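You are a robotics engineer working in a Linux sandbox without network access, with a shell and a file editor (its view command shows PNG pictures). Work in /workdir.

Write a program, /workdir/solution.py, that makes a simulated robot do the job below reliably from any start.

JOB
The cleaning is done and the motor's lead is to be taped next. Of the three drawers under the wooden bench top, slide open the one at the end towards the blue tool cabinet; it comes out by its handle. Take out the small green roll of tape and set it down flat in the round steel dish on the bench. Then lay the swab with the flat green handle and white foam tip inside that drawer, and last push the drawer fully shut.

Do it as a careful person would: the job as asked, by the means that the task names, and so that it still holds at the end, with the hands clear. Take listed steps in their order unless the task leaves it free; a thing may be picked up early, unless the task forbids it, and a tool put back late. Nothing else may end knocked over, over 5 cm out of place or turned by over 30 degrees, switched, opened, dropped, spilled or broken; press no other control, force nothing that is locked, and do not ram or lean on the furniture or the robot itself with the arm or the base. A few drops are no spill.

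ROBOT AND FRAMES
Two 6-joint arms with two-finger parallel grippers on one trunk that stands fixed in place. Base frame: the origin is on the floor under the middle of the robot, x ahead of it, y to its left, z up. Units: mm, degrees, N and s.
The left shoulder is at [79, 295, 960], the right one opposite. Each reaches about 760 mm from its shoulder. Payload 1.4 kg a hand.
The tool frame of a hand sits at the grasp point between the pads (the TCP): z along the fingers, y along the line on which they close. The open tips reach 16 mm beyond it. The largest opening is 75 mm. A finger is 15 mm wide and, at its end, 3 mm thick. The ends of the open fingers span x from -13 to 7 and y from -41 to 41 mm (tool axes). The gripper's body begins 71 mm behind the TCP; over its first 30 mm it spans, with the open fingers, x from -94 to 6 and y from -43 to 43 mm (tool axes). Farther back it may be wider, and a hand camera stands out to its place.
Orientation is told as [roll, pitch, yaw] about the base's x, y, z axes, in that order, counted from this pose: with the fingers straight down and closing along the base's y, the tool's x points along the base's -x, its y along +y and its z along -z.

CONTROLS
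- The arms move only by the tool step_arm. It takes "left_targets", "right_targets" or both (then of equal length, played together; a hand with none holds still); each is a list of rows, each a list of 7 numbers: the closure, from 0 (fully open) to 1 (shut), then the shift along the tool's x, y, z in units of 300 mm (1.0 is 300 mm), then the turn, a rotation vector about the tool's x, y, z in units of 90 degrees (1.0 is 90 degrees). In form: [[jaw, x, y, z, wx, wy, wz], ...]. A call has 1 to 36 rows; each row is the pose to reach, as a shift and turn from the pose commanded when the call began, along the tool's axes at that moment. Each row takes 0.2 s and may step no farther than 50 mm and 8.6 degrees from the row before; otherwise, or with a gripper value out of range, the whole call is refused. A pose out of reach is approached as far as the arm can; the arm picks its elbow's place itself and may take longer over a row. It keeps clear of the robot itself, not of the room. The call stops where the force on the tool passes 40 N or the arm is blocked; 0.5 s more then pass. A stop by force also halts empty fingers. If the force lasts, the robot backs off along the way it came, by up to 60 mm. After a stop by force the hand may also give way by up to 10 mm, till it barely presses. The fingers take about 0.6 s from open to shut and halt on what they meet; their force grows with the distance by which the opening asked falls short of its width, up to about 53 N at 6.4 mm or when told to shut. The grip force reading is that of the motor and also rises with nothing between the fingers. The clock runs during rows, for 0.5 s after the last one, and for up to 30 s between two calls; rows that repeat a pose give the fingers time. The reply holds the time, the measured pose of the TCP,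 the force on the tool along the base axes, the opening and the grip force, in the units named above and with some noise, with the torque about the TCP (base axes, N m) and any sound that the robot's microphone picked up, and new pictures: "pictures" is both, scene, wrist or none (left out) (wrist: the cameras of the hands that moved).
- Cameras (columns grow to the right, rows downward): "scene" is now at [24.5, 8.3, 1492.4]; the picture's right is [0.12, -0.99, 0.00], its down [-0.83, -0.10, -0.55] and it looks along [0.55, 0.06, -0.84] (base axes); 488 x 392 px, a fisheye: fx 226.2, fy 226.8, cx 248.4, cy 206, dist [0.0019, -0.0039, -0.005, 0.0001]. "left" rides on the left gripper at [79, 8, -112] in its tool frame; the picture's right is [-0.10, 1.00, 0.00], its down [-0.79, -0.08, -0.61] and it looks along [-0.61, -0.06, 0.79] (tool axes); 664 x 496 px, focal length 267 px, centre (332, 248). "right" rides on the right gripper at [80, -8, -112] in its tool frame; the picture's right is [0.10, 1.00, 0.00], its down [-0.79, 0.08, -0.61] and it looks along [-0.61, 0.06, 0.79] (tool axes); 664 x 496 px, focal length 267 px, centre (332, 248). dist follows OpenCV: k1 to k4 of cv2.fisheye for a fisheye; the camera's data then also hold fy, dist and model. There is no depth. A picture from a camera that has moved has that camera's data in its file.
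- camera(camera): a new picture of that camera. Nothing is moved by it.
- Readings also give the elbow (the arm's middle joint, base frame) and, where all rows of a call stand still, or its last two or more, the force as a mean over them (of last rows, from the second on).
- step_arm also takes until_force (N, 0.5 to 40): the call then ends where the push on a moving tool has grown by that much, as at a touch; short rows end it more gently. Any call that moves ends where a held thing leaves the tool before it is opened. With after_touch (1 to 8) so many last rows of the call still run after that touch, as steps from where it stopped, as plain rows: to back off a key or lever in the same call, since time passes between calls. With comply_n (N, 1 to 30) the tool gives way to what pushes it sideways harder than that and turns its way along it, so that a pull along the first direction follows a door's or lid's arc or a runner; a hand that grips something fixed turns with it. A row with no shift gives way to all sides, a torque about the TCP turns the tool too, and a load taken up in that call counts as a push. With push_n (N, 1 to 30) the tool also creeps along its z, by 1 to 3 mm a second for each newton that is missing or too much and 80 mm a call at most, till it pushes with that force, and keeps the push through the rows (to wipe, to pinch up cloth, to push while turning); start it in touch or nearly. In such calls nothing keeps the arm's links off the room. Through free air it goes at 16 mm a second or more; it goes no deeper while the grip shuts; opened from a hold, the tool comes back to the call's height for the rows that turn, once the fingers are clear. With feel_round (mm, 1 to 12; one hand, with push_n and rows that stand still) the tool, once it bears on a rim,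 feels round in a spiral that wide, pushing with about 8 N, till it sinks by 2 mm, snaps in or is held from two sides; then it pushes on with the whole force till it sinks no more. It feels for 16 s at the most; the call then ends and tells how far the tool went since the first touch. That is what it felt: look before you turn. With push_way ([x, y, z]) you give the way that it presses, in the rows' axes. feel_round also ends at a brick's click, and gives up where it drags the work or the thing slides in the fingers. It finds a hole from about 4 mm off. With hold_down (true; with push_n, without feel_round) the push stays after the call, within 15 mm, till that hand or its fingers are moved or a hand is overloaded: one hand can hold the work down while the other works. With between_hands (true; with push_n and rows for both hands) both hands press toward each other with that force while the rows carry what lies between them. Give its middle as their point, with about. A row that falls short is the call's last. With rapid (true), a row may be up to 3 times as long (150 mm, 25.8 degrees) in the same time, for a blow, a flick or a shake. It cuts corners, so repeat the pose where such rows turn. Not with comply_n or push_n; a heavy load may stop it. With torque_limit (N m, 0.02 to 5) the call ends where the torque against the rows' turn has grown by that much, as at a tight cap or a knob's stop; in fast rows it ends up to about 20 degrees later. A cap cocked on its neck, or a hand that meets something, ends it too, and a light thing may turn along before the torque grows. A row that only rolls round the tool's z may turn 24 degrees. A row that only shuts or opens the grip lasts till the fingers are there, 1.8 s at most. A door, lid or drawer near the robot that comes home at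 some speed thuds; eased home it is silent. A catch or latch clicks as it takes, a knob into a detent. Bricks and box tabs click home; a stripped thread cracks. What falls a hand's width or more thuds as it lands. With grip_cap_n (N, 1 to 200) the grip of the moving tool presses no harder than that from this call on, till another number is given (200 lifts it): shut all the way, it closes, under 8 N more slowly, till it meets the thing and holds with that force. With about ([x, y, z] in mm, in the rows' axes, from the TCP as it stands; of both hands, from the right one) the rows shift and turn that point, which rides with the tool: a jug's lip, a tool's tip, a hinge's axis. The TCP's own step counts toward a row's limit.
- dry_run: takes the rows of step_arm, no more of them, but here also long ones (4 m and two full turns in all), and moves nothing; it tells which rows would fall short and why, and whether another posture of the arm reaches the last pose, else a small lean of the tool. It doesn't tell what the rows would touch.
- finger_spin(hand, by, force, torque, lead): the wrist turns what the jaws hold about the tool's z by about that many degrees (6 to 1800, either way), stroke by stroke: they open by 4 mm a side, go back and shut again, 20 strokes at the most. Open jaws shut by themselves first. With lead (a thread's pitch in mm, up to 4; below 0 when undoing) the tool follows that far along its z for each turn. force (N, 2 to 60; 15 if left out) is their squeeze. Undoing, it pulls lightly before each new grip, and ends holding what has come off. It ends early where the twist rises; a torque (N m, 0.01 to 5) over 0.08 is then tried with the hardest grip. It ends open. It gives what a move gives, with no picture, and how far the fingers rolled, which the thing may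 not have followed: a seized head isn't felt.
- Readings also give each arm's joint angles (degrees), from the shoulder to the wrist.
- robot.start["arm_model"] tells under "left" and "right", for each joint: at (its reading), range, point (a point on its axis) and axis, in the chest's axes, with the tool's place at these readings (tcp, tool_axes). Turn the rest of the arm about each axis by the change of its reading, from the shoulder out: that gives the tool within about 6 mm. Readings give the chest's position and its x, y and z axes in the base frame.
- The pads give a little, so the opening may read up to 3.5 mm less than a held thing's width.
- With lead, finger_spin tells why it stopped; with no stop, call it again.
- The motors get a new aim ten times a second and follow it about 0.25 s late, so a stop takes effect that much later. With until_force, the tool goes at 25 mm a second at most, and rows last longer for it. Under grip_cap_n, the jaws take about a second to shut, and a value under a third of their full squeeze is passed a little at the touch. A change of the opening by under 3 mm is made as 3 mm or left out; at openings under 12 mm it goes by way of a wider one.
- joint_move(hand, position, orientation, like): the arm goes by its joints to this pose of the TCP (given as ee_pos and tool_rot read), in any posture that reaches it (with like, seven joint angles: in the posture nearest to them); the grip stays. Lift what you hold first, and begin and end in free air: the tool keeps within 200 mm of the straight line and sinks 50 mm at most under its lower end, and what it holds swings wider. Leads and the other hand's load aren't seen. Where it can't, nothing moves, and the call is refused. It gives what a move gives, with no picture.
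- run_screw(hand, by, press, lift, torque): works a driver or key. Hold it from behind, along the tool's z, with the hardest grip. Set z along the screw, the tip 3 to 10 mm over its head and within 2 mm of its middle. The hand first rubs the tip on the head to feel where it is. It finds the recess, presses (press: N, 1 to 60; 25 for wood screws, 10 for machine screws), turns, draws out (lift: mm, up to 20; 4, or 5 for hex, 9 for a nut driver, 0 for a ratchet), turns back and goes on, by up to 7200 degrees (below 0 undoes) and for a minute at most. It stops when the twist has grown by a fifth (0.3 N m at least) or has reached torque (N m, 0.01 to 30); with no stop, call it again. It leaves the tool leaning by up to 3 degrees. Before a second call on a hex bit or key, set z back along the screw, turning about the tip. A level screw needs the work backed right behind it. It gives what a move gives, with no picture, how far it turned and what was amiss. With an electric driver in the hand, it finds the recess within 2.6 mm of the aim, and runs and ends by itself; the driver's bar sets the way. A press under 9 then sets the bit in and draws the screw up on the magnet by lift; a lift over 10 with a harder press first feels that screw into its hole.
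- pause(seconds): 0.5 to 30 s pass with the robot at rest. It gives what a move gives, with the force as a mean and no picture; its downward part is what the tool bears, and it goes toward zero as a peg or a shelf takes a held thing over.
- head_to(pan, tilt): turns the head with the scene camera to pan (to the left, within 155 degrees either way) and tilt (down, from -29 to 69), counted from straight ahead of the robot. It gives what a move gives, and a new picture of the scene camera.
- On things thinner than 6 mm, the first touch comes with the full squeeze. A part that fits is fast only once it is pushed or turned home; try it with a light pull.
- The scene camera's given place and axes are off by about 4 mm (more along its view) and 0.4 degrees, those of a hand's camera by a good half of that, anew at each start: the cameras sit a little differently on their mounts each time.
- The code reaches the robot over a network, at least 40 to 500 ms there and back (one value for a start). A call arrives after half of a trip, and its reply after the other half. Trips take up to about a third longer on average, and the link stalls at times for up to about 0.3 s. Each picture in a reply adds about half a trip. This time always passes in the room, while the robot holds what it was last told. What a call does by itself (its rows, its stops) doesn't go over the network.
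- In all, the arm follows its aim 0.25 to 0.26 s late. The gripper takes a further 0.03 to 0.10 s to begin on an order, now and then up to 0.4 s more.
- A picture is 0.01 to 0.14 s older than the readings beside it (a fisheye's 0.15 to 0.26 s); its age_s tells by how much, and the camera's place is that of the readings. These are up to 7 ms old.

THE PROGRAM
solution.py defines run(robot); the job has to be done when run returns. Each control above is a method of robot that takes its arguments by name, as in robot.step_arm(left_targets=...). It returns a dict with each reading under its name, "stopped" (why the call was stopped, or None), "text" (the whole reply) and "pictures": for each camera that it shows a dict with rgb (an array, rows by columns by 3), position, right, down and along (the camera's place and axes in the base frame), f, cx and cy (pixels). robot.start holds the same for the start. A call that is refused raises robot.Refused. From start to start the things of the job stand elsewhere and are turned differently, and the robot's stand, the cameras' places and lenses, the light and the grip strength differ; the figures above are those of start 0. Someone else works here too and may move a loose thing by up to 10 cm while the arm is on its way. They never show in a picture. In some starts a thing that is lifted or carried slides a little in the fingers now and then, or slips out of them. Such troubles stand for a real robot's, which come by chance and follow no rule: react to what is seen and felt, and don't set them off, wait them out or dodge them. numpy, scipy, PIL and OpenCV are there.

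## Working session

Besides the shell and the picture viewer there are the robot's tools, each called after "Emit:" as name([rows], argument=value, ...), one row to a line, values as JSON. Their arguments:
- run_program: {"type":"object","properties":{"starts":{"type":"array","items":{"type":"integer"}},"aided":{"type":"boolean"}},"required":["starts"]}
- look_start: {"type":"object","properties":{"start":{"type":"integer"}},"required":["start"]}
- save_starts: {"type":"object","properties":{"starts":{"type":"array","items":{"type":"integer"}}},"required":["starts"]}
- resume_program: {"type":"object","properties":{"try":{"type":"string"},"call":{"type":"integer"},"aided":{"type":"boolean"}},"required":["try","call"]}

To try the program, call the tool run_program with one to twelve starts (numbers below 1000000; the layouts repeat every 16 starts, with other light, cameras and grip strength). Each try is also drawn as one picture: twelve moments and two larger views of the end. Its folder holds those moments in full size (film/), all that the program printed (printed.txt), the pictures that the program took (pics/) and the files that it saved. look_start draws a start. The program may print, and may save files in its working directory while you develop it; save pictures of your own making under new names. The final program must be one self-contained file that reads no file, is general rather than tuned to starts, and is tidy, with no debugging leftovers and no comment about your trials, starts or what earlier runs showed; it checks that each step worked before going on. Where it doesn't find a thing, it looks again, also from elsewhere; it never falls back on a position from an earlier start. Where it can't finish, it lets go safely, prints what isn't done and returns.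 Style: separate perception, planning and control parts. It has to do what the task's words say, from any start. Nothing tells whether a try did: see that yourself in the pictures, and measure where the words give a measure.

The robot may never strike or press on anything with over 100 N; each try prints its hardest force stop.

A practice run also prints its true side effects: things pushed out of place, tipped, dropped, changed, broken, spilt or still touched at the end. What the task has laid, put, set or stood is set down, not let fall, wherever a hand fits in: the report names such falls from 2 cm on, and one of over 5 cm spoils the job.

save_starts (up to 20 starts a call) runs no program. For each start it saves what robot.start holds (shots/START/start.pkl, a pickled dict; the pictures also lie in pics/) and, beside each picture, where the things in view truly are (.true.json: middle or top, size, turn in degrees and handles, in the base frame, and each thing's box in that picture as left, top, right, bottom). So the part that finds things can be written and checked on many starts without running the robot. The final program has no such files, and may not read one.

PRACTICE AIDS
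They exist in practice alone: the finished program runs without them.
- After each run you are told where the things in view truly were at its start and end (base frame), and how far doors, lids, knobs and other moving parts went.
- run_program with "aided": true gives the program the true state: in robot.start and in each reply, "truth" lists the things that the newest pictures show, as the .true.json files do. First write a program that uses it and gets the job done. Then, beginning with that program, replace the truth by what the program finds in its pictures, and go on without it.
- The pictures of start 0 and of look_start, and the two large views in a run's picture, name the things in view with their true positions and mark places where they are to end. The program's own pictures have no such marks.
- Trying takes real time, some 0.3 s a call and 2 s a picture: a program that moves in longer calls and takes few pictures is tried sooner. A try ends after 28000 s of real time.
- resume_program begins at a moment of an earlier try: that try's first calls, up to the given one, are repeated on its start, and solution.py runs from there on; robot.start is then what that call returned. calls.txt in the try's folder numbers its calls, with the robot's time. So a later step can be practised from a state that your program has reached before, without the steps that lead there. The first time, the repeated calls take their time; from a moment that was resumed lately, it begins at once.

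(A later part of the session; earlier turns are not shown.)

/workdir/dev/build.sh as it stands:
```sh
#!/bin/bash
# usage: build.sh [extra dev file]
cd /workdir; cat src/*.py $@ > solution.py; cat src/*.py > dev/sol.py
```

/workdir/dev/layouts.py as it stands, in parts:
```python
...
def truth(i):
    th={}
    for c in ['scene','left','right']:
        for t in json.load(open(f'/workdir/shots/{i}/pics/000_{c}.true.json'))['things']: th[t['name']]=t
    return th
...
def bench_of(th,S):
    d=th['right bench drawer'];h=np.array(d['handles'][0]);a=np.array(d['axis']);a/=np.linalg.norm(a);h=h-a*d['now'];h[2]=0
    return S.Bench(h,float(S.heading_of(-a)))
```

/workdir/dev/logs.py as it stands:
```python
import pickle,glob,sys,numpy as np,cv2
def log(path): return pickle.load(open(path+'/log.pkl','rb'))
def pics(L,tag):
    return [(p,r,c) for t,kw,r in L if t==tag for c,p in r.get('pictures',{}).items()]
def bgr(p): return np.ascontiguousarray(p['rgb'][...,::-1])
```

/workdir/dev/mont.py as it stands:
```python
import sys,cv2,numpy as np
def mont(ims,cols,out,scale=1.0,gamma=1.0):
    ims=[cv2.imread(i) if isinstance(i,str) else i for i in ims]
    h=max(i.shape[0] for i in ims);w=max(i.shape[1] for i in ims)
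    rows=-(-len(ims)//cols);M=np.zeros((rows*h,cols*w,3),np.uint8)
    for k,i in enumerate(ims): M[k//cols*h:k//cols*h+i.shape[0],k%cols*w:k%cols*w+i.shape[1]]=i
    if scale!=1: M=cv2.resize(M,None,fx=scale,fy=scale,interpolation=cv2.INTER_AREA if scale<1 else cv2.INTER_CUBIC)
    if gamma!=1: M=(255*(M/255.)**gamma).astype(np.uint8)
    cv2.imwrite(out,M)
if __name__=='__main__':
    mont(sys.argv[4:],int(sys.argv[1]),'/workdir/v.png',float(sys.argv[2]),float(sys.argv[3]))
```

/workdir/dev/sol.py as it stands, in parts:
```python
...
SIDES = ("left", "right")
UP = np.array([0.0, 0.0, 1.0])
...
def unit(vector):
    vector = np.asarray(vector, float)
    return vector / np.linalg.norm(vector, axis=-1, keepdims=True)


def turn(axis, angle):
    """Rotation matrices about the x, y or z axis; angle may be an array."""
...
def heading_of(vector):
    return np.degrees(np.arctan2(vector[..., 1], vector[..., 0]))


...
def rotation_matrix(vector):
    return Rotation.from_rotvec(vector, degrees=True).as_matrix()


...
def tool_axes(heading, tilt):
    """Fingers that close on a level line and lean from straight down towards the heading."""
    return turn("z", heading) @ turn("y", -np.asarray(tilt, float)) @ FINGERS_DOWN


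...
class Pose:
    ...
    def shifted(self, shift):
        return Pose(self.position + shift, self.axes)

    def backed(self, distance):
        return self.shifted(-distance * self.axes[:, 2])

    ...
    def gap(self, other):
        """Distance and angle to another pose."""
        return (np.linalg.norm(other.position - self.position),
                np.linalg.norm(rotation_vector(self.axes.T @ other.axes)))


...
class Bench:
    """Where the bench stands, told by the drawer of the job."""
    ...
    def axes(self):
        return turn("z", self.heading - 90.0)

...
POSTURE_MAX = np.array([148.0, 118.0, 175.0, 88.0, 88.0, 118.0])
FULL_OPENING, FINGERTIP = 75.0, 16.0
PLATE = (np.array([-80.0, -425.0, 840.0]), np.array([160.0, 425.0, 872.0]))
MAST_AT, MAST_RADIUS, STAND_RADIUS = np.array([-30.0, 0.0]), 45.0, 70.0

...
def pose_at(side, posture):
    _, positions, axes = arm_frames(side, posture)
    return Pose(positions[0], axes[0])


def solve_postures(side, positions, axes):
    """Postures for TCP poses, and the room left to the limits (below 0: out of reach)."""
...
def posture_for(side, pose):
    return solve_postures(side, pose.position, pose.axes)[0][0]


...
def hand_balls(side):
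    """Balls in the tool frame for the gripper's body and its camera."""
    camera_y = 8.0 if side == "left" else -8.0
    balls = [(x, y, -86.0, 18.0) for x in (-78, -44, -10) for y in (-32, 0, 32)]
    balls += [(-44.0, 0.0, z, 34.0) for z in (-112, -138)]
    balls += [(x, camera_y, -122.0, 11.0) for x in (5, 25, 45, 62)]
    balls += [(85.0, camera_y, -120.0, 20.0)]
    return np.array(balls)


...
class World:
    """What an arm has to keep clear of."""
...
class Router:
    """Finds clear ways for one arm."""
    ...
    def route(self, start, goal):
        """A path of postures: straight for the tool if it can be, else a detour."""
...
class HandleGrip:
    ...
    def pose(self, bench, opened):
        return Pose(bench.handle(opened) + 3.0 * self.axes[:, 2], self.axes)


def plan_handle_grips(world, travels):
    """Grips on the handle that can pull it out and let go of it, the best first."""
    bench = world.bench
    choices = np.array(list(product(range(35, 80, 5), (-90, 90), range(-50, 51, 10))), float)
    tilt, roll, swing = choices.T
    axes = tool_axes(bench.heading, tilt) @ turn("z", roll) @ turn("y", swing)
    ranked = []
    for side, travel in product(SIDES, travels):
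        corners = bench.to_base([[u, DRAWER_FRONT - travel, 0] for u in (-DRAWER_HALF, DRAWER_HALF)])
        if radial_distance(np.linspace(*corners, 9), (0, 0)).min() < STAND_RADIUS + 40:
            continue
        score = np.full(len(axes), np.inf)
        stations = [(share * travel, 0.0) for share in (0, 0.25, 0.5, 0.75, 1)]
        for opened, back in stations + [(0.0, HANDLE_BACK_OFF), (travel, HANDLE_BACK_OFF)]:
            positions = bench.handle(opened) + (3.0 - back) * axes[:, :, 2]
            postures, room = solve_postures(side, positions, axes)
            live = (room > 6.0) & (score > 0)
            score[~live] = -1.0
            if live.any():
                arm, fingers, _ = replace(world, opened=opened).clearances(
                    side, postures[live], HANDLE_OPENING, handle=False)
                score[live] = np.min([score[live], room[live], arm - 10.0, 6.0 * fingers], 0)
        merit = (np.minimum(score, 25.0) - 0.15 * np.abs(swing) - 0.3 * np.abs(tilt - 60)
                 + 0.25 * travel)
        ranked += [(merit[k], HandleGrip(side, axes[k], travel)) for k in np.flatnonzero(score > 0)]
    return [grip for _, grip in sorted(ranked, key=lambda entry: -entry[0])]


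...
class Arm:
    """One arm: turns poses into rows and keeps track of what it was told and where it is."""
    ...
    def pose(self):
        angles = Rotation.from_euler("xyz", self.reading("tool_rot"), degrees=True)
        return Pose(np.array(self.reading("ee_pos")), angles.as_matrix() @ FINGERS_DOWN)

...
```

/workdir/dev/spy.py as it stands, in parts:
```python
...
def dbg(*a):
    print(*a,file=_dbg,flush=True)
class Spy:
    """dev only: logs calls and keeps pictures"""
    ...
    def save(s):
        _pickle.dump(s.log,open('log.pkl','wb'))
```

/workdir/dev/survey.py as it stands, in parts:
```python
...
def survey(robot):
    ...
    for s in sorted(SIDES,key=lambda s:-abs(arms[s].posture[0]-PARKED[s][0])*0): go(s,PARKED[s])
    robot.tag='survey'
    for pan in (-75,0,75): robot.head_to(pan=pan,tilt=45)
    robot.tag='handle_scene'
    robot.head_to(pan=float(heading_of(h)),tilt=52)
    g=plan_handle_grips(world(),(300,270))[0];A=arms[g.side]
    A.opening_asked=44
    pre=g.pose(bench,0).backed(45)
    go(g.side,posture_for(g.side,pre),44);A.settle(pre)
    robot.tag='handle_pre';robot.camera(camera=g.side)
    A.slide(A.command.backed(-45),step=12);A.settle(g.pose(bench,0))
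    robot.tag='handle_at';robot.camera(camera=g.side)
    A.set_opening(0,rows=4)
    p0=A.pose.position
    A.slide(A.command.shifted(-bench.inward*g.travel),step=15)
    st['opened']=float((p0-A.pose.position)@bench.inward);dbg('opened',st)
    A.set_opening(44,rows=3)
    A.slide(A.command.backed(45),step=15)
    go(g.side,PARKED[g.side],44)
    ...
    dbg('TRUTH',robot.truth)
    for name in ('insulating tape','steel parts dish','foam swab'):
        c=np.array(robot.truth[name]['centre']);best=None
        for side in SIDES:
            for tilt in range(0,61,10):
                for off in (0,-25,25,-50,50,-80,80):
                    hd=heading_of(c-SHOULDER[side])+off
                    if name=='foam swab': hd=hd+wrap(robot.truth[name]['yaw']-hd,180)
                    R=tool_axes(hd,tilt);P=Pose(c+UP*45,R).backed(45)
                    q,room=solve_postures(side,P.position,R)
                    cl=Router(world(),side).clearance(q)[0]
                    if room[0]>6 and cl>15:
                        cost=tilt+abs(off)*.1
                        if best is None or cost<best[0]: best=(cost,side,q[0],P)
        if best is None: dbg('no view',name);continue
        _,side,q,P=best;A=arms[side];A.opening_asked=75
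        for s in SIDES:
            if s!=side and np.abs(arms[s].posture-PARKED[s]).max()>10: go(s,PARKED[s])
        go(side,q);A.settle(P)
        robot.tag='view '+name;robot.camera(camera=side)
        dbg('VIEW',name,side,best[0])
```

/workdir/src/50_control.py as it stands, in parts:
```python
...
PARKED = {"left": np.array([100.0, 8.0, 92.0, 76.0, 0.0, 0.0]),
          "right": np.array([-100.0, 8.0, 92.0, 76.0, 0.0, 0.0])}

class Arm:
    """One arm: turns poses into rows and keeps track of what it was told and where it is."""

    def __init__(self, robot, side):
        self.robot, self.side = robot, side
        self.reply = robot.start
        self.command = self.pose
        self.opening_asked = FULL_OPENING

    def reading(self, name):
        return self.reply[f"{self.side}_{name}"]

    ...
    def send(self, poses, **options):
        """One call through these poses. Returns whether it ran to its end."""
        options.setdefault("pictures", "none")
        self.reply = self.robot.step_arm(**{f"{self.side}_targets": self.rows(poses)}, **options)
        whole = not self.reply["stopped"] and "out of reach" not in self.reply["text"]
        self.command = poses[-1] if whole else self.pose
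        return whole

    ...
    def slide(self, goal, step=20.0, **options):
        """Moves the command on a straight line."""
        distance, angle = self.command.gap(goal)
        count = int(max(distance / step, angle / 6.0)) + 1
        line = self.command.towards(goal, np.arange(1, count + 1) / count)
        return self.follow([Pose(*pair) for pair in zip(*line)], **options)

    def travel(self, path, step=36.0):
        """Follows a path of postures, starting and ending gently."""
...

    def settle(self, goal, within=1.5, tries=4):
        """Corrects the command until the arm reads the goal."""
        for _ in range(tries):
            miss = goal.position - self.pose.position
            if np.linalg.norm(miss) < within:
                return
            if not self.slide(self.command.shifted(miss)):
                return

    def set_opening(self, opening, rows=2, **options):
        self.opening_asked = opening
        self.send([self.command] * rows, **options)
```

```bash
cd /workdir; python3 - <<'EOF'
import re
L=open('runs/006_start3/dbg.txt').read().split('\n')
F=''
for l in L:
    if l.startswith('#'):
        m=re.search(r'F=(\[.*?\])',l); F=m.group(1) if m else re.findall(r'\[.*?\]',l)[1] if 'pause' in l else ''
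        if 'stop' in l or 'reach' in l: print(l[:330])
    elif 'wait' in l: print('         wait',l.split('err')[1].split(']')[0]+']',F)
    else: print(l,F)
EOF
python3 dev/mont.py 2 1 0.55 $(ls runs/006_start3/pics/*_right.png | tail -2)
```

```text
    arrive cmd [430. 330. 880.] err [-2.4  1.1  2.7] [ 0.1 -0.2 -0.1] [-6.4, -0.5, -0.7]
         wait  [-2.   1.1  2.2] [-5.5, -0.1, 0.3]
         wait  [-2.   1.1  2.2] [-4.6, 0.5, -0.5]
         wait  [-1.9  1.1  2.2] [-4.2, -0.2, -0.2]
    [0, 0, -2] cmd [430. 330. 878.] err [-1.8  0.9  3. ] [ 0.1 -0.1 -0.1] [-4.0, 0.6, -0.3]
         wait  [-1.7  0.8  3. ] [-4.1, 0.3, 0.7]
    [0, 0, -2] cmd [430. 330. 876.] err [-0.2  1.   4.8] [ 0.1 -0.4 -0.1] [-2.7, 0.8, 0.7]
         wait  [-0.1  0.9  4.8] [-1.1, 0.5, 1.1]
    [0, 0, -2] cmd [430. 330. 874.] err [0.7 0.8 5.9] [ 0.1 -0.6 -0.1] [3.5, 0.2, 1.2]
         wait  [0.7 0.5 5.8] [-0.5, 0.1, 2.4]
    [0, 0, -5] cmd [430. 330. 869.] err [1.5 0.7 6.3] [ 0.1 -0.6 -0.1] [-0.6, 0.6, 1.7]
         wait  [1.5 0.7 6.3] [-0.6, 0.3, 1.2]
    [0, 0, 2] cmd [430. 330. 871.] err [1.3 0.6 4.4] [ 0.1 -0.6 -0.1] [0.6, 0.5, 1.5]
         wait  [1.3 0.6 4.3] [0.3, 0.5, 1.3]
    [0, 0, 2] cmd [430. 330. 873.] err [1.1 0.6 2.4] [ 0.1 -0.6 -0.1] [-0.4, 1.3, 1.6]
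         wait  [1.1 0.5 2.4] [0.6, 0.2, 1.2]
    [0, 0, 2] cmd [430. 330. 875.] err [0.5 0.2 0.6] [ 0.1 -0.4 -0.1] [-2.3, 0.6, -0.3]
         wait  [0.5 0.2 0.5] [-2.7, -0.1, -0.2]
    [0, 0, 5] cmd [430. 330. 880.] err [-1.2  0.5 -1.3] [ 0.1  0.1 -0.1] [-2.6, -0.3, -1.8]
         wait  [-1.1  0.4 -1.4] [-3.4, 0.8, -0.7]
    [0, 3, 0] cmd [430. 333. 880.] err [-0.9 -1.2 -0.5] [ 0.1  0.1 -0. ] [-2.7, 0.3, -1.0]
         wait  [-0.8 -1.1 -0.6] [-4.0, 0.2, -0.1]
    [0, 3, 0] cmd [430. 336. 880.] err [-0.9 -2.3 -0.6] [0.1 0.  0.1] [-4.1, -0.8, -0.7]
         wait  [-0.8 -2.3 -0.6] [-3.1, -1.4, -0.5]
    [0, -3, 0] cmd [430. 333. 880.] err [-0.8 -0.4 -0.6] [0.1 0.  0. ] [-3.0, 0.3, -1.6]
         wait  [-0.7 -0.4 -0.5] [-2.7, -0.1, -0.5]
    [0, -3, 0] cmd [430. 330. 880.] err [-0.6  0.9 -0.6] [0.1 0.  0. ] [-3.1, 0.6, -1.3]
         wait  [-0.5  0.8 -0.6] [-2.6, 0.3, -0.6]
    [-3, 0, 0] cmd [427. 330. 880.] err [ 1.6  0.2 -1.2] [ 0.1  0.2 -0.1] [3.7, 0.8, 0.9]
         wait  [ 1.5  0.2 -1.3] [3.2, 0.2, 0.8]
    [-3, 0, 0] cmd [424. 330. 880.] err [-0.3  0.1 -4.5] [ 0.   1.  -0.1] [5.8, 1.0, 0.8]
         wait  [-0.3  0.1 -4.6] [5.5, 0.3, -0.3]
    arrive cmd [715. 200. 880.] err [-2.3  0.5 -1.5] [-0.1  0.4 -0. ] [-3.6, 1.4, -1.5]
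         wait  [-2.5  0.6 -2.1] [-9.2, 1.8, -2.5]
         wait  [-2.4  0.5 -2. ] [-9.4, 1.3, -1.3]
         wait  [-2.4  0.5 -1.9] [-9.2, 0.6, -1.5]
    [0, 0, -2] cmd [715. 200. 878.] err [-2.2  0.5  0.1] [-0.1  0.4 -0. ] [-4.7, 0.3, -1.3]
         wait  [-2.2  0.5  0.2] [-5.1, 0.9, 0.0]
    [0, 0, -2] cmd [715. 200. 876.] err [-1.4  0.3  2.4] [-0.2  0.2 -0. ] [-0.5, 0.8, 0.2]
         wait  [-1.4  0.3  2.3] [-0.6, 0.2, 1.0]
    [0, 0, -2] cmd [715. 200. 874.] err [-0.4 -0.   4.8] [-0.2  0.  -0. ] [-0.6, 0.8, 0.1]
         wait  [-0.4 -0.1  4.8] [-0.8, 0.1, 1.2]
    [0, 0, -5] cmd [715. 200. 869.] err [-1.3  0.3 -0.4] [-0.1  0.4 -0.1] [6.8, -0.3, 1.6]
         wait  [-1.1  0.1 -0.4] [4.4, -0.3, 0.3]
    [0, 0, 2] cmd [715. 200. 871.] err [-1.3  0.1 -2.3] [-0.2  0.3 -0.1] [-2.5, 0.3, -0.4]
         wait  [-1.3  0.1 -2.3] [-3.9, 0.9, -1.1]
    [0, 0, 2] cmd [715. 200. 873.] err [-1.2 -0.  -2.1] [-0.2  0.2 -0. ] [0.6, 1.0, -1.2]
         wait  [-1.2 -0.2 -2.2] [-5.1, 0.2, -0.4]
    [0, 0, 2] cmd [715. 200. 875.] err [-1.1 -0.2 -3.7] [-0.2  0.2 -0.1] [0.4, 0.4, -1.4]
         wait  [-1.1 -0.2 -3.8] [0.0, -0.2, -0.1]
    [0, 0, 5] cmd [715. 200. 880.] err [ 1.4 -0.4  5.8] [-0.3 -0.8 -0.1] [-6.1, 0.5, -0.7]
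         wait  [ 1.4 -0.5  5.8] [-6.6, 1.4, -0.1]
    [0, 3, 0] cmd [715. 203. 880.] err [ 0.7 -1.3  2.9] [-0.3 -0.4 -0. ] [4.4, -1.1, 0.3]
         wait  [ 0.7 -1.2  2.8] [4.8, -0.3, 1.3]
    [0, 3, 0] cmd [715. 206. 880.] err [-0.2 -2.6  0.3] [-0.1  0.   0.1] [3.9, -1.0, 1.0]
         wait  [-0.2 -2.6  0.4] [4.6, -2.0, 0.7]
    [0, -3, 0] cmd [715. 203. 880.] err [-0.5 -0.7  0.2] [-0.1  0.   0.1] [7.9, -0.1, 0.0]
         wait  [-0.6 -0.8  0. ] [4.7, -0.9, 0.1]
    [0, -3, 0] cmd [715. 200. 880.] err [0.3 0.1 5.5] [-0.1 -0.5 -0.1] [-10.5, 1.9, -0.5]
         wait  [ 0.4 -0.   5.7] [-7.2, 1.1, -0.9]
    [-3, 0, 0] cmd [712. 200. 880.] err [ -5.1   1.2 -17.4] [ 0.2  2.2 -0.1] [15.5, -3.1, -0.8]
         wait  [ -5.2   1.3 -17.7] [9.9, -2.0, -1.2]
    [-3, 0, 0] cmd [709. 200. 880.] err [-1.9  0.7 -8.6] [ 0.   1.1 -0.1] [10.5, -0.9, 0.8]
         wait  [-1.9  0.6 -8.7] [9.4, -1.7, 1.5]
TOUCH [540. 330. 850.] [ 0.  0. -1.] [9.4, -1.7, 1.5]
         wait  [38.7 -2.2 -8.7] [-8.0, -2.1, -4.0]
    down cmd [535.  329.7 828.7] err [12.5 -2.5 -4.8] [ 0.  -2.8  0.1] [8.0, 0.3, -0.2]
    down cmd [535.  329.7 823.7] err [ 3.2 -2.4 -4.7] [-0.1 -0.6  0.1] [5.8, -0.2, 0.3]
    down cmd [535.  329.7 818.7] err [ 2.9 -2.1 -0.2] [-0.1 -0.7 -0. ] [12.3, -0.6, 1.1]
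    down cmd [535.  329.7 813.7] err [ 2.3 -2.3  4.2] [ 0.  -0.8  0. ] [13.6, -0.7, 1.4]
    down cmd [535.  329.7 808.7] err [ 2.3 -2.3  8.6] [ 0.  -0.9  0. ] [9.2, -0.3, 4.4]
    down cmd [535.  329.7 803.7] err [ 1.9 -2.3 12.9] [ 0.1 -1.   0. ] [8.8, -0.4, 4.6]
    down cmd [535.  329.7 798.7] err [ 1.9 -2.3 17.5] [ 0.1 -1.   0. ] [7.0, -0.6, 6.6]
    down cmd [535.  329.7 793.7] err [ 1.4 -2.2 22.1] [ 0.2 -1.2  0. ] [6.6, 0.0, 7.3]
    down cmd [535.  329.7 788.7] err [ 1.4 -2.4 26.6] [ 0.3 -1.2 -0.1] [9.2, -1.3, 9.8]
         wait  [45.8 -0.2 -2.5] [-21.1, -0.4, -5.3]
#79 t=86.6 l n=18 p=[579.0, 329.0, 825.1] F=[12.4, -0.2, -1.5] o=75.0 g=0.1 {'until_force': 8} stopped in row 1 (left hand): the force on the tool changed by as much as was asked; the commanded pose now lies on the row's line, as far along as the tool got ["stopped in row 1 (left hand): the force on the tool changed by as much a
    until cmd [579.  329.  825.1] err [0. 0. 0.] [0. 0. 0.] [12.4, -0.2, -1.5]
         wait  [-4.3 -0.3 -1.5] [11.2, 2.0, -1.4]
#81 t=88.9 l n=4 p=[584.3, 328.4, 838.4] F=[7.2, 0.9, -2.0] o=75.0 g=0.0  stopped in row 3 (left hand): the force on the tool passed its limit at 40 N (the readings are from after the stop); the commanded pose is now the measured one ["left hand out of reach, approached as far as the arm can: row 2 (row 2: the arm can't take tha
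TOUCH [690. 220. 850.] [ 0.7 -0.1 -0.7] [7.2, 0.9, -2.0]
#82 t=90.2 l n=11 p=[578.5, 326.9, 831.9] F=[8.6, 0.2, -2.5] o=75.0 g=0.1  stopped in row 4 (left hand): the force on the tool passed its limit at 40 N (the readings are from after the stop); the commanded pose is now the measured one ['stopped in row 4 (left hand): the force on the tool passed its limit at 40 N (the readings ar
         wait  [-1.7  0.  -0.4] [10.9, 0.7, -1.3]
    down cmd [578.5 326.9 811.9] err [1.3 0.4 9.2] [-0.  -0.5  0.1] [13.5, -0.2, 1.6]
    down cmd [578.5 326.9 806.9] err [-0.1  0.5 13.9] [ 0.1 -0.6  0.1] [10.6, 1.0, 2.3]
    down cmd [578.5 326.9 801.9] err [-0.1  0.3 18.2] [ 0.1 -0.6  0. ] [8.5, 0.0, 3.4]
    down cmd [578.5 326.9 796.9] err [-0.4  0.3 23. ] [ 0.1 -0.6  0. ] [9.7, -0.1, 4.4]
    down cmd [578.5 326.9 791.9] err [-1.2  0.5 27.4] [ 0.1 -0.8  0.1] [8.0, 0.4, 5.9]
    down cmd [578.5 326.9 786.9] err [-1.4 -0.5 31.7] [ 0.2 -0.8  0. ] [-2.0, -0.1, 7.7]
    down cmd [578.5 326.9 781.9] err [-1.1  0.1 36.4] [ 0.3 -0.8  0.1] [8.4, 0.9, 8.8]
    down cmd [578.5 326.9 776.9] err [-1.4  0.1 40.9] [ 0.3 -0.9  0.1] [8.0, -0.1, 11.0]
    down cmd [578.5 326.9 771.9] err [-1.6  0.4 45.4] [ 0.3 -0.9  0.1] [-2.9, 0.5, 10.4]
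         wait  [ 5.9  0.5 22.8] [-12.0, -0.3, -0.8]
#95 t=104.8 l n=18 p=[582.5, 327.1, 848.7] F=[-7.5, -0.5, -0.8] o=75.0 g=0.0 {'until_force': 8} stopped in row 3 (left hand): the force on the tool changed by as much as was asked; the commanded pose now lies on the row's line, as far along as the tool got ["stopped in row 3 (left hand): the force on the tool changed by as much 
    until cmd [582.5 327.1 848.7] err [0. 0. 0.] [0. 0. 0.] [-7.5, -0.5, -0.8]
         wait  [1.5 0.1 9.3] [-10.3, 0.4, -0.3]
#97 t=106.8 l n=4 p=[576.6, 327.7, 830.8] F=[1.1, -0.6, -1.5] o=75.0 g=0.1  stopped in row 3 (left hand): the force on the tool passed its limit at 40 N (the readings are from after the stop); the commanded pose is now the measured one ["left hand out of reach, approached as far as the arm can: row 2 (row 2: the arm can't take t
TOUCH [620. 370. 880.] [ 0.9  0.1 -0.3] [1.1, -0.6, -1.5]
#98 t=108.3 l n=17 p=[584.2, 329.1, 853.7] F=[10.0, -0.3, 0.5] o=75.0 g=0.0  stopped in row 4 (left hand): the force on the tool passed its limit at 40 N (the readings are from after the stop); the commanded pose is now the measured one ['stopped in row 4 (left hand): the force on the tool passed its limit at 40 N (the readings 
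         wait  [-4.5 -0.3 -9.6] [11.4, 1.0, -0.6]
    down cmd [584.2 329.1 833.7] err [-1.5  0.1 -2.7] [ 0.   0.6 -0. ] [10.5, 0.5, 0.6]
    down cmd [584.2 329.1 828.7] err [-1.7 -0.2 -1.6] [ 0.   0.6 -0. ] [5.8, 0.1, -1.0]
    down cmd [584.2 329.1 823.7] err [-2.2 -0.2 -1.6] [0.  0.7 0. ] [6.4, 0.4, -0.7]
    down cmd [584.2 329.1 818.7] err [-1.7 -0.2  2.5] [ 0.   0.6 -0. ] [11.4, 1.0, 1.6]
    down cmd [584.2 329.1 813.7] err [-2.1 -0.3  7.1] [0.  0.4 0. ] [9.2, 0.1, 3.4]
    down cmd [584.2 329.1 808.7] err [-2.5 -0.1 11.6] [-0.1  0.2 -0. ] [13.6, 0.7, 4.3]
    down cmd [584.2 329.1 803.7] err [-2.7 -0.5 16.1] [-0.1  0.2 -0. ] [6.5, 0.6, 4.1]
    down cmd [584.2 329.1 798.7] err [-3.4 -0.3 20.3] [-0.2  0.  -0. ] [-8.9, -0.8, 5.0]
    down cmd [584.2 329.1 793.7] err [-3.1 -0.6 25.4] [-0.1 -0.2 -0. ] [6.7, 0.2, 8.5]
         wait  [-2.1 -0.2  5.1] [-8.0, -1.1, -1.5]
#111 t=122.8 l n=18 p=[583.9, 328.9, 857.3] F=[-11.2, 0.1, -1.3] o=75.0 g=0.1 {'until_force': 8} stopped in row 3 (left hand): the force on the tool changed by as much as was asked; the commanded pose now lies on the row's line, as far along as the tool got ["stopped in row 3 (left hand): the force on the tool changed by as much
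    until cmd [583.9 328.9 857.3] err [0. 0. 0.] [0. 0. 0.] [-11.2, 0.1, -1.3]
         wait  [0.6 0.2 1.2] [-9.0, -0.1, -1.4]
#113 t=125.6 l n=4 p=[578.1, 329.0, 837.2] F=[-4.2, -0.8, -4.6] o=75.0 g=0.0  stopped in row 3 (left hand): the force on the tool passed its limit at 40 N (the readings are from after the stop); the commanded pose is now the measured one ["left hand out of reach, approached as far as the arm can: row 2 (row 2: the arm can't take
 
```

View /workdir/v.png

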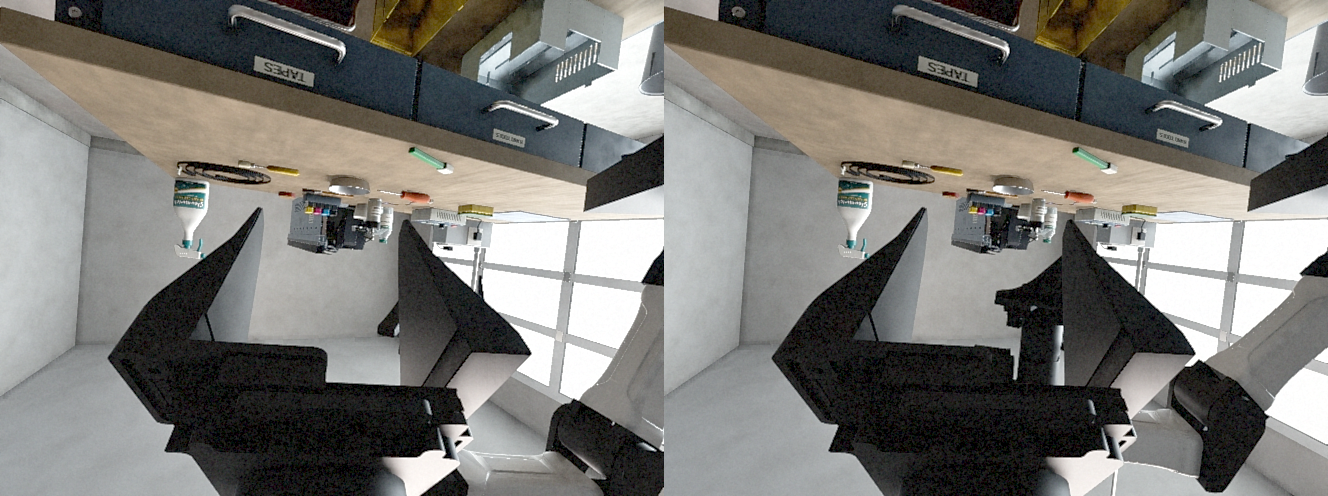

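```bash
cd /workdir; cat > dev/t3.py <<'EOF'
import sys;sys.path.insert(0,'dev')
from logs import *;import sol as S
np.set_printoptions(precision=1,suppress=True,linewidth=200)
L=log(sys.argv[1]);side='left'
class R: start=L[0][2]
A=S.Arm(R,side);cmd=A.pose
for t,kw,r in L[1:]:
    if side+'_targets' in kw:
        row=np.array(kw[side+'_targets'][-1])
        cmd=S.Pose(cmd.position+cmd.axes@row[1:4]*300,cmd.axes@S.rotation_matrix(row[4:]*90))
    if side+'_ee_pos' not in r: continue
    A.reply=r
    q,room=S.solve_postures(side,cmd.position,cmd.axes)
    j=np.array(r[side+'_joint angles'])[[0,1,3,4,5,6]]*[-1,1,1,1,1,-1]-[0,0,0,0,90,0]
    if kw['n'] in eval(sys.argv[2]): print(kw['n'],t[:5],r['time_s'],'cmd',q[0],'room',room.round(1),'d',j-q[0],'dp',A.pose.position-cmd.position,[l for l in r['text'].split('\n') if 'reach' in l or 'stop' in l])
EOF
python3 dev/t3.py runs/006_start3 "list(range(2,36,2))+list(range(35,82,2))+[66,68,78]" | cut -c1-420
```

```text
2 step_ 7.7 cmd [ 4.1 34.5 82.4 63.1  0.   4.1] room [49.8] d [ 0.2 -0.9  0.8 -0.1  0.1  0.3] dp [-2.4  1.1  2.7] []
4 pause 9.9 cmd [ 4.1 34.5 82.4 63.1  0.   4.1] room [49.8] d [ 0.2 -0.8  0.7 -0.1  0.1  0.3] dp [-2.   1.1  2.2] []
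6 step_ 11.8 cmd [ 4.1 34.6 82.7 62.7  0.   4.1] room [50.6] d [ 0.2 -0.7  0.3  0.3  0.1  0.3] dp [-1.8  0.9  3. ] []
8 step_ 13.7 cmd [ 4.1 34.7 83.  62.3  0.   4.1] room [51.4] d [ 0.2 -0.7 -0.   0.3  0.1  0.3] dp [-0.2  1.   4.8] []
10 step_ 15.5 cmd [ 4.1 34.8 83.3 61.9  0.   4.1] room [52.2] d [ 0.1 -0.7 -0.3  0.4  0.1  0.2] dp [0.7 0.8 5.9] []
12 step_ 17.4 cmd [ 4.1 35.1 84.  60.9  0.   4.1] room [54.2] d [ 0.1 -0.6 -0.5  0.5  0.1  0.2] dp [1.5 0.7 6.3] []
14 step_ 19.3 cmd [ 4.1 35.  83.7 61.3  0.   4.1] room [53.4] d [ 0.1 -0.6 -0.2  0.2  0.1  0.2] dp [1.3 0.6 4.4] []
16 step_ 21.2 cmd [ 4.1 34.9 83.4 61.7  0.   4.1] room [52.6] d [ 0.1 -0.5  0.1 -0.2  0.1  0.2] dp [1.1 0.6 2.4] []
18 step_ 23.0 cmd [ 4.1 34.8 83.1 62.1  0.   4.1] room [51.8] d [ 0.1 -0.4  0.4 -0.4  0.1  0.2] dp [0.5 0.2 0.6] []
20 step_ 24.9 cmd [ 4.1 34.5 82.4 63.1  0.   4.1] room [49.8] d [ 0.1 -0.1  0.5 -0.3  0.1  0.2] dp [-1.2  0.5 -1.3] []
22 step_ 26.8 cmd [ 4.6 34.5 82.3 63.1 -0.   4.6] room [49.7] d [-0.3 -0.1  0.4 -0.2  0.1 -0.3] dp [-0.9 -1.2 -0.5] []
24 step_ 28.7 cmd [ 5.  34.6 82.2 63.2 -0.   5. ] room [49.7] d [-0.4 -0.2  0.5 -0.3  0.1 -0.5] dp [-0.9 -2.3 -0.6] []
26 step_ 30.6 cmd [ 4.6 34.5 82.3 63.1 -0.   4.6] room [49.7] d [-0.1 -0.1  0.4 -0.2  0.1 -0.1] dp [-0.8 -0.4 -0.6] []
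28 step_ 32.4 cmd [ 4.1 34.5 82.4 63.1  0.   4.1] room [49.8] d [ 0.1 -0.1  0.3 -0.2  0.1  0.2] dp [-0.6  0.9 -0.6] []
30 step_ 34.3 cmd [ 4.2 33.8 83.5 62.7  0.   4.2] room [50.6] d [ 0.   0.6 -0.6  0.2  0.1  0.1] dp [ 1.6  0.2 -1.2] []
32 step_ 36.2 cmd [ 4.2 33.1 84.6 62.3  0.   4.2] room [51.4] d [-0.   1.2 -0.7  0.4  0.1  0.1] dp [-0.3  0.1 -4.5] []
34 step_ 40.4 cmd [-8.6 66.1 36.2 29.7 -0.3  0.2] room [9.9] d [ 0.  -0.7  1.5 -0.4 -0.2 -0. ] dp [-2.3  0.5 -1.5] []
35 pause 41.5 cmd [-8.6 66.1 36.2 29.7 -0.3  0.2] room [9.9] d [ 0.  -0.6  1.3 -0.3 -0.2 -0. ] dp [-2.5  0.6 -2.1] []
37 pause 43.7 cmd [-8.6 66.1 36.2 29.7 -0.3  0.2] room [9.9] d [ 0.  -0.6  1.3 -0.3 -0.2 -0. ] dp [-2.4  0.5 -1.9] []
39 pause 45.5 cmd [-8.6 66.  36.7 29.2 -0.3  0.2] room [10.3] d [ 0.  -0.4  0.6  0.3 -0.2 -0. ] dp [-2.2  0.5  0.2] []
41 pause 47.4 cmd [-8.6 66.  37.2 28.7 -0.3  0.2] room [10.8] d [ 0.  -0.3 -0.   0.6 -0.2 -0. ] dp [-1.4  0.3  2.3] []
43 pause 49.3 cmd [-8.6 66.  37.7 28.3 -0.3  0.2] room [11.2] d [ 0.  -0.3 -0.5  0.7 -0.2 -0. ] dp [-0.4 -0.1  4.8] []
45 pause 51.2 cmd [-8.6 66.  38.8 27.2 -0.3  0.2] room [12.3] d [ 0.   0.1 -0.2  0.5 -0.2 -0. ] dp [-1.1  0.1 -0.4] []
47 pause 53.1 cmd [-8.6 66.  38.4 27.6 -0.3  0.2] room [11.8] d [ 0.  -0.   0.4 -0.1 -0.2 -0. ] dp [-1.3  0.1 -2.3] []
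49 pause 55.0 cmd [-8.6 66.  37.9 28.1 -0.3  0.2] room [11.4] d [ 0.  -0.1  0.7 -0.4 -0.2 -0. ] dp [-1.2 -0.2 -2.2] []
51 pause 56.8 cmd [-8.6 66.  37.5 28.5 -0.3  0.2] room [11.] d [ 0.  -0.1  0.9 -0.7 -0.2 -0. ] dp [-1.1 -0.2 -3.8] []
53 pause 58.7 cmd [-8.6 66.1 36.2 29.7 -0.3  0.2] room [9.9] d [ 0.  -0.6  0.3 -0.5 -0.2 -0. ] dp [ 1.4 -0.5  5.8] []
55 pause 60.6 cmd [-8.3 65.8 36.7 29.5 -0.5  0.4] room [10.3] d [-0.1 -0.1 -0.2 -0.1 -0.  -0.2] dp [ 0.7 -1.2  2.8] []
57 pause 62.5 cmd [-8.  65.6 37.2 29.2 -0.7  0.6] room [10.7] d [-0.3  0.1 -0.4  0.3  0.1 -0.3] dp [-0.2 -2.6  0.4] []
59 pause 64.3 cmd [-8.3 65.8 36.7 29.5 -0.5  0.4] room [10.3] d [-0.1 -0.   0.1  0.  -0.  -0.1] dp [-0.6 -0.8  0. ] []
61 pause 66.2 cmd [-8.6 66.1 36.2 29.7 -0.3  0.2] room [9.9] d [ 0.  -0.6  0.1  0.  -0.2  0.1] dp [ 0.4 -0.   5.7] []
63 pause 68.1 cmd [-8.7 64.5 39.3 28.2 -0.2  0.2] room [12.8] d [ 0.1  1.3  0.2  0.8 -0.3  0.1] dp [ -5.2   1.3 -17.7] []
65 pause 70.0 cmd [-8.7 63.1 42.1 26.9 -0.2  0.2] room [15.7] d [ 0.1  0.9 -0.5  0.6 -0.2  0.1] dp [-1.9  0.6 -8.7] []
66 step_ 72.6 cmd [ 3.3 75.5 13.8 90.7 -0.   3.3] room [-5.4] d [ -0.4  -6.8  10.6 -16.9  -0.2  -0.4] dp [49.7 -1.6  9.8] []
67 pause 73.7 cmd [ 3.3 75.5 13.8 90.7 -0.   3.3] room [-5.4] d [ -0.4  -5.2  11.7 -15.9  -0.2  -0.4] dp [38.7 -2.2 -8.7] []
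68 step_ 75.3 cmd [ 3.3 70.2 29.1 80.7 -0.   3.3] room [4.6] d [-0.3  0.4 -0.1 -3.  -0.2 -0.4] dp [12.5 -2.5 -4.8] []
69 step_ 76.3 cmd [ 3.3 69.9 30.8 79.3 -0.   3.3] room [5.7] d [-0.2  0.4  0.3 -1.2 -0.2 -0.3] dp [ 3.2 -2.4 -4.7] []
71 step_ 78.2 cmd [ 3.3 69.7 33.5 76.8 -0.   3.3] room [7.6] d [-0.3 -0.9  0.6 -0.6 -0.1 -0.3] dp [ 2.3 -2.3  4.2] []
73 step_ 80.3 cmd [ 3.3 69.8 35.6 74.6 -0.   3.3] room [9.4] d [-0.3 -1.6  0.1  0.5  0.1 -0.3] dp [ 1.9 -2.3 12.9] []
75 step_ 82.2 cmd [ 3.3 70.  37.4 72.6 -0.   3.3] room [10.9] d [-0.3 -2.6 -0.1  1.4  0.1 -0.3] dp [ 1.4 -2.2 22.1] []
77 step_ 84.6 cmd [ 3.3 75.5 13.8 90.7 -0.   3.3] room [-5.4] d [ -0.4  -6.3  10.3 -15.2   0.2  -0.3] dp [42.9 -0.1  7.2] []
78 pause 85.7 cmd [ 3.3 75.5 13.8 90.7 -0.   3.3] room [-5.4] d [ -0.4  -5.7  11.3 -17.    0.2  -0.3] dp [45.8 -0.2 -2.5] []
79 step_ 86.6 cmd [ 3.3 70.7 39.4 69.8 -0.   3.3] room [12.9] d [ -0.4   1.1 -13.7   2.7   0.2  -0.3] dp [44.  -0.7 46.4] ["stopped in row 1 (left hand): the force on the tool changed by as much as was asked; the commanded pose now lies on the row's line, as far along as the tool got"]
81 step_ 88.9 cmd [ 3.3 77.  13.8 89.3 -0.   3.3] room [-7.5] d [ -0.5  -6.6  11.9 -17.2   0.3  -0.3] dp [39.  -2.1  0.6] ["left hand out of reach, approached as far as the arm can: row 2 (row 2: the arm can't take that pose from this posture; short by 8.0 mm and 0.0 degrees)", 'stops so far: 1, the hardest at 40 N', 'stopped in row 3 (left hand): the force on the tool passed its limit at 40 N (the readings are from 
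```

```bash
cd /workdir; python3 - <<'EOF'
s=open('src/50_control.py').read()
a=s.index("    def settle(");b=s.index("    def set_opening")
s=s[:a]+'''    def lead(self, aim):
        """The command that brings each joint to its aim, against the joint's friction."""
        now, commanded = self.posture, posture_for(self.side, self.command)
        sense = np.sign(aim - now)
        push = sense * np.clip(sense * (commanded - now), JOINT_LAG, 3.0 * JOINT_LAG)
        return np.where(np.abs(aim - now) > 0.08, aim + push, commanded)

    def reach(self, goal, step=15.0, within=1.5, height_within=4.0, tries=5):
        """Goes straight to a pose nearby and corrects until the arm reads it."""
        aim = posture_for(self.side, goal)
        for _ in range(tries):
            miss = goal.position - self.pose.position
            if np.hypot(*miss[:2]) < within and abs(miss[2]) < height_within:
                return True
            if not self.slide(pose_at(self.side, self.lead(aim)), step):
                return False
        return self.pose.gap(goal)[0] < 3 * height_within

'''+s[b:]
s=s.replace('''

class Arm:''','''
JOINT_LAG = np.array([0.3, 0.55, 0.5, 0.35, 0.25, 0.3])


class Arm:''')
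s=s.replace('''        self.command = poses[-1] if whole else self.pose
''','''        self.command = poses[-1] if whole else self.pose
''')
open('src/50_control.py','w').write(s)
EOF
cat > dev/x1.py <<'EOF'

def run(robot):
    robot=Spy(robot)
    try: exp(robot)
    finally: robot.save()
def exp(robot):
    np.set_printoptions(precision=1,suppress=True)
    arms={s:Arm(robot,s) for s in SIDES}
    d=robot.truth['right bench drawer'];h=np.array(d['handles'][0]);a=unit(d['axis']);h[2]=0
    bench=Bench(h,float(heading_of(-a)))
    def world(): return World({s:arms[s].posture for s in SIDES},bench,0)
    def go(side,P):
        q=P if isinstance(P,np.ndarray) else posture_for(side,P)
        A=arms[side];p=Router(world(),side).route(A.posture,q);A.travel(p)
    go('right',PARKED['right'])
    A=arms['left']
    P=Pose(np.array([600,330,900.]),tool_axes(3,30));go('left',P)
    for name,P in (('t45',Pose(np.array([685,220,850.]),tool_axes(-7,45))),('t60',Pose(np.array([600,300,865.]),tool_axes(0,60))),('t75',Pose(np.array([620,300,890.]),tool_axes(0,75))),
              ('t60far',Pose(np.array([755,200,865.]),tool_axes(-8,60))),('back55',Pose(np.array([520,330,850.]),tool_axes(-90,-55))),('side40',Pose(np.array([620,280,870.]),tool_axes(0,40)@turn('z',90)))):
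        q,room=solve_postures('left',P.position,P.axes)
        if room[0]<5: dbg('SKIP',name,q,room);continue
        go('left',P);n=robot.n;ok=A.reach(P);dbg('TOUCH',name,room,ok,robot.n-n,A.pose.position-P.position)
        top=A.command;zs=[]
        for k in range(10):
            A.slide(A.command.shifted(-UP*(15 if k==0 else 6)),step=5);zs.append((round(A.command.position[2]),float(A.pose.position[2]),A.reading('wrist_force')[2]))
            if A.pose.position[2]-A.command.position[2]>24: break
        dbg('ZS',[(a,b,c) for a,b,c in zs])
        robot.tag=name;robot.camera(camera='left')
        A.slide(top)
EOF
dev/build.sh dev/spy.py dev/x1.py
```

```text
(no output)
```

Emit:
run_program(starts=[3], aided=true)

```text
start 3: the program ran to its end; ended at 93 s after 78 calls; force stops 0; side effects: none; picture: runs/007_start3/film.png
truly, at the start (base frame, mm): right bench drawer middle [715.0, 147.0, 691.0], slid to 0.0 (shut 0.0, open 330.0); steel parts dish middle [651.0, 396.0, 813.0], turned -54.0 degrees; foam swab middle [430.0, 235.0, 806.0], turned 114.0 degrees; star screwdriver middle [531.0, 509.0, 813.0], turned 45.0 degrees; middle bench drawer middle [417.0, 445.0, 691.0], slid to 0.0 (shut 0.0, open 330.0); sponge middle [343.0, 767.0, 816.0]; left bench drawer middle [119.0, 743.0, 691.0], slid to 0.0 (shut 0.0, open 330.0); motor lead middle [576.0, 723.0, 803.0]
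truly, at the end (base frame, mm): right bench drawer middle [715.0, 147.0, 691.0], slid to 0.0 (shut 0.0, open 330.0); steel parts dish middle [701.0, 363.0, 813.0], turned -54.0 degrees; foam swab middle [430.0, 235.0, 806.0], turned 114.0 degrees; felt oiler middle [790.0, 239.0, 807.0], turned -42.0 degrees; middle bench drawer middle [417.0, 445.0, 691.0], slid to 0.0 (shut 0.0, open 330.0); dusting brush middle [790.0, 547.0, 804.0], turned -37.0 degrees; new drive belt middle [993.0, 295.0, 804.0]; carriage motor middle [682.0, 668.0, 859.0], turned -45.0 degrees; new yellow ink cartridge middle [892.0, 593.0, 836.0], turned 45.0 degrees; new magenta ink cartridge middle [870.0, 615.0, 836.0], turned 45.0 degrees; cartridge tray middle [859.0, 626.0, 815.0], turned -45.0 degrees; new cyan ink cartridge middle [848.0, 637.0, 836.0], turned 45.0 degrees; new black ink cartridge middle [826.0, 659.0, 836.0], turned 45.0 degrees
truly, parts that move: right bench drawer slides from 0 (shut) to 330 (open) mm: 0 at the start, 0 to 0 on the way, 0 at the end; middle bench drawer slides from 0 (shut) to 330 (open) mm: 0 at the start, 0 to 0 on the way, 0 at the end; left bench drawer slides from 0 (shut) to 330 (open) mm: 0 at the start, 0 to 0 on the way, 0 at the end
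```

```bash
cd /workdir; grep -v '^#' runs/007_start3/dbg.txt | sed 's/np.float64//g'; grep -E 'stop|reach' runs/007_start3/dbg.txt | cut -c1-300; python3 -c "
import sys;sys.path.insert(0,'dev')
from logs import *;from mont import mont
L=log('runs/007_start3')
for t,kw,r in L:
    for th in r.get('truth',[]):
        if 'dish' in th['name']: c=th['centre']
    if c!=globals().get('c0'): print(t,kw.get('n'),c,r.get('left_ee_pos'));c0=c
mont([bgr(r['pictures']['left']) for t,kw,r in L[1:] if r.get('pictures')],3,'v.png',0.5,0.8)
"
```

```text
TOUCH t45 [36.2] True 1 [-0.2  0.9 -2.7]
ZS [(828, 838.9, 2.4), (822, 832.7, 0.8), (816, 828.1, 2.1), (810, 827.5, 4.5), (804, 827.0, 6.0), (798, 826.0, 8.0)]
TOUCH t60 [127.1] True 2 [-0.5 -1.1  0. ]
ZS [(861, 869.8, 2.0), (855, 862.0, 2.5), (849, 855.8, 1.9), (843, 850.7, 3.3), (837, 843.5, 3.1), (831, 838.4, 3.4), (825, 834.8, 5.9), (819, 834.0, 10.1), (813, 833.5, 13.1), (807, 833.1, 17.0)]
TOUCH t75 [84.5] True 5 [0.1 1.9 0.8]
ZS [(883, 887.2, 3.0), (877, 881.4, 3.6), (871, 875.5, 2.2), (865, 875.9, 5.9), (859, 875.7, 9.9), (853, 875.2, 15.2), (847, 874.4, 19.5)]
TOUCH t60far [16.2] True 5 [ 2.  -1.9  5. ]
ZS [(867, 861.5, -0.8), (861, 859.7, 0.1), (855, 861.0, 0.6), (849, 858.0, 1.3), (843, 856.0, 2.0), (837, 848.2, 0.3), (831, 840.3, 2.2), (825, 839.5, 3.4), (819, 838.6, 5.8), (813, 838.4, 6.9)]
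TOUCH back55 [16.9] True 0 [-1.4 -0.1  1.4]
ZS [(835, 848.7, 4.4), (829, 848.5, 5.4), (823, 848.7, 8.2)]
TOUCH side40 [68.4] True 1 [-0.7  0.  -0.9]
ZS [(861, 867.5, 2.5), (855, 863.8, 2.4), (849, 858.4, 3.0), (843, 852.1, 1.5), (837, 849.0, 4.3), (831, 848.5, 7.1), (825, 847.9, 8.9), (819, 847.2, 13.2)]
start None [651.0, 396.0, 813.0] [248.1, 479.8, 982.3]
t45 14 [668.0, 384.0, 813.0] [598.8, 301.5, 863.0]
t45 15 [701.0, 363.0, 813.0] [599.5, 298.9, 865.0]
```

View /workdir/v.png

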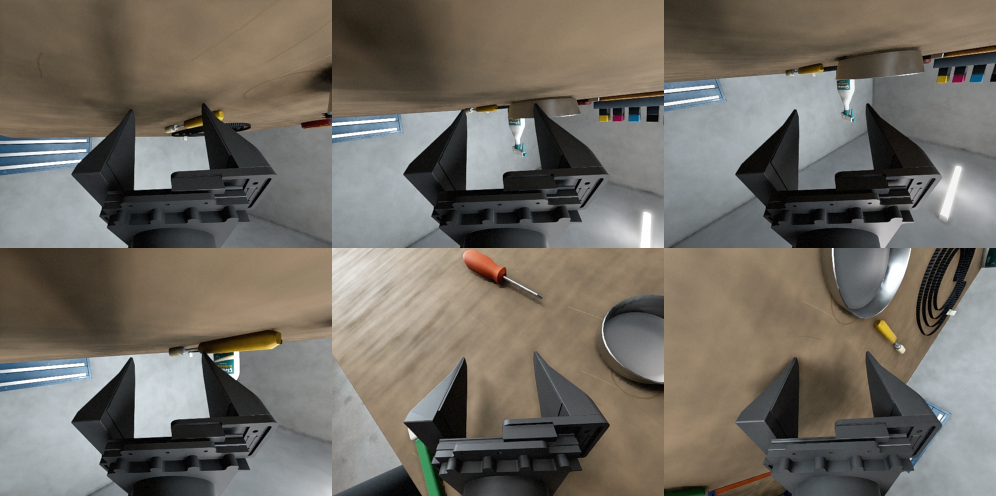

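```bash
cd /workdir; python3 - <<'EOF'
s=open('dev/survey.py').read()
s=s.replace("A.settle(pre)","A.reach(pre)").replace("A.slide(A.command.backed(-45),step=12);A.settle(g.pose(bench,0))","A.reach(g.pose(bench,0))").replace("A.settle(P)","A.reach(P)")
s=s.replace("P=Pose(c+UP*45,R).backed(45)","P=Pose(c+UP*(50 if 'dish' in name else 40),R).backed(20)")
open('dev/survey.py','w').write(s)
s=open('src/30_plan.py').read()
s=s.replace("- 0.15 * np.abs(swing) -","- 0.15 * np.abs(swing) - 0.3 * np.maximum(swing, 0) -")
open('src/30_plan.py','w').write(s)
EOF
dev/build.sh dev/spy.py dev/survey.py; python3 - <<'EOF'
import sys;sys.path.insert(0,'dev')
import sol as S;from layouts import *
np.set_printoptions(precision=1,suppress=True)
for i in (0,1,2,3,5,6,7,8,9,12,15):
    b=bench_of(truth(i),S);g=S.plan_handle_grips(S.World(S.PARKED,b),(300,270))[0]
    print(i,g.side,g.travel,b.axes.T@g.axes[:,2]*100,'cam dir',b.axes.T@g.axes@np.array([-61,0,79]))
EOF
```

```text
0 left 300 [ 50.   70.9 -49.7] cam dir [ 92.3  31.1 -21.7]
1 left 300 [  0.   86.6 -50. ] cam dir [-61.   68.4 -39.5]
2 left 300 [ 17.4  85.3 -49.2] cam dir [-46.4  76.6 -44.2]
3 right 300 [  0.   81.9 -57.4] cam dir [ 61.   64.7 -45.3]
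5 left 300 [ 17.4  85.3 -49.2] cam dir [-46.4  76.6 -44.2]
6 left 300 [ 64.3  66.3 -38.3] cam dir [ 97.5  18.5 -10.7]
7 right 300 [  0.   86.6 -50. ] cam dir [-61.   68.4 -39.5]
8 left 300 [ 17.4  80.7 -56.5] cam dir [-46.4  72.4 -50.7]
9 right 300 [ 17.4  85.3 -49.2] cam dir [ 73.8  58.2 -33.6]
12 left 300 [  0.   86.6 -50. ] cam dir [-61.   68.4 -39.5]
15 left 300 [ 34.2  85.2 -39.7] cam dir [-30.3  86.2 -40.2]
```

```bash
cd /workdir; python3 - <<'EOF'
s=open('src/30_plan.py').read()
s=s.replace("""        merit = (np.minimum(score, 25.0) - 0.15 * np.abs(swing) - 0.3 * np.maximum(swing, 0) - 0.3 * np.abs(tilt - 60)
                 + 0.25 * travel)
""","""        merit = (np.minimum(score, 20.0) - 0.1 * np.abs(swing) - 0.3 * np.abs(tilt - 60)
                 - 20.0 * along_bar**2 + 0.25 * travel)
""").replace("""    ranked = []
    for side, travel in""","""    along_bar = axes @ CAMERA_AXIS @ bench.axes[:, 0]
    ranked = []
    for side, travel in""")
open('src/30_plan.py','w').write(s)
s=open('src/10_base.py').read()
s=s.replace("FULL_OPENING, FINGERTIP = 75.0, 16.0\n","FULL_OPENING, FINGERTIP = 75.0, 16.0\nCAMERA_AT, CAMERA_AXIS = np.array([79.0, 0.0, -112.0]), np.array([-0.61, 0.0, 0.79])\n").replace("balls += [(85.0, camera_y, -120.0, 20.0)]","balls += [(80.0, camera_y, -114.0, 17.0)]")
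open('src/10_base.py','w').write(s)
EOF
dev/build.sh dev/spy.py dev/survey.py; python3 - <<'EOF'
import sys;sys.path.insert(0,'dev')
import sol as S;from layouts import *
np.set_printoptions(precision=1,suppress=True)
for i in (0,6,9):
    b=bench_of(truth(i),S);g=S.plan_handle_grips(S.World(S.PARKED,b),(300,270))[0]
    print(i,g.side,g.travel,b.axes.T@g.axes[:,2]*100,'cam dir',b.axes.T@g.axes@np.array([-61,0,79]))
EOF
```

```text
0 right 300 [  0.   86.6 -50. ] cam dir [ 61.   68.4 -39.5]
6 left 300 [ 64.3  66.3 -38.3] cam dir [ 97.5  18.5 -10.7]
9 right 300 [  0.   90.6 -42.3] cam dir [ 61.   71.6 -33.4]
```

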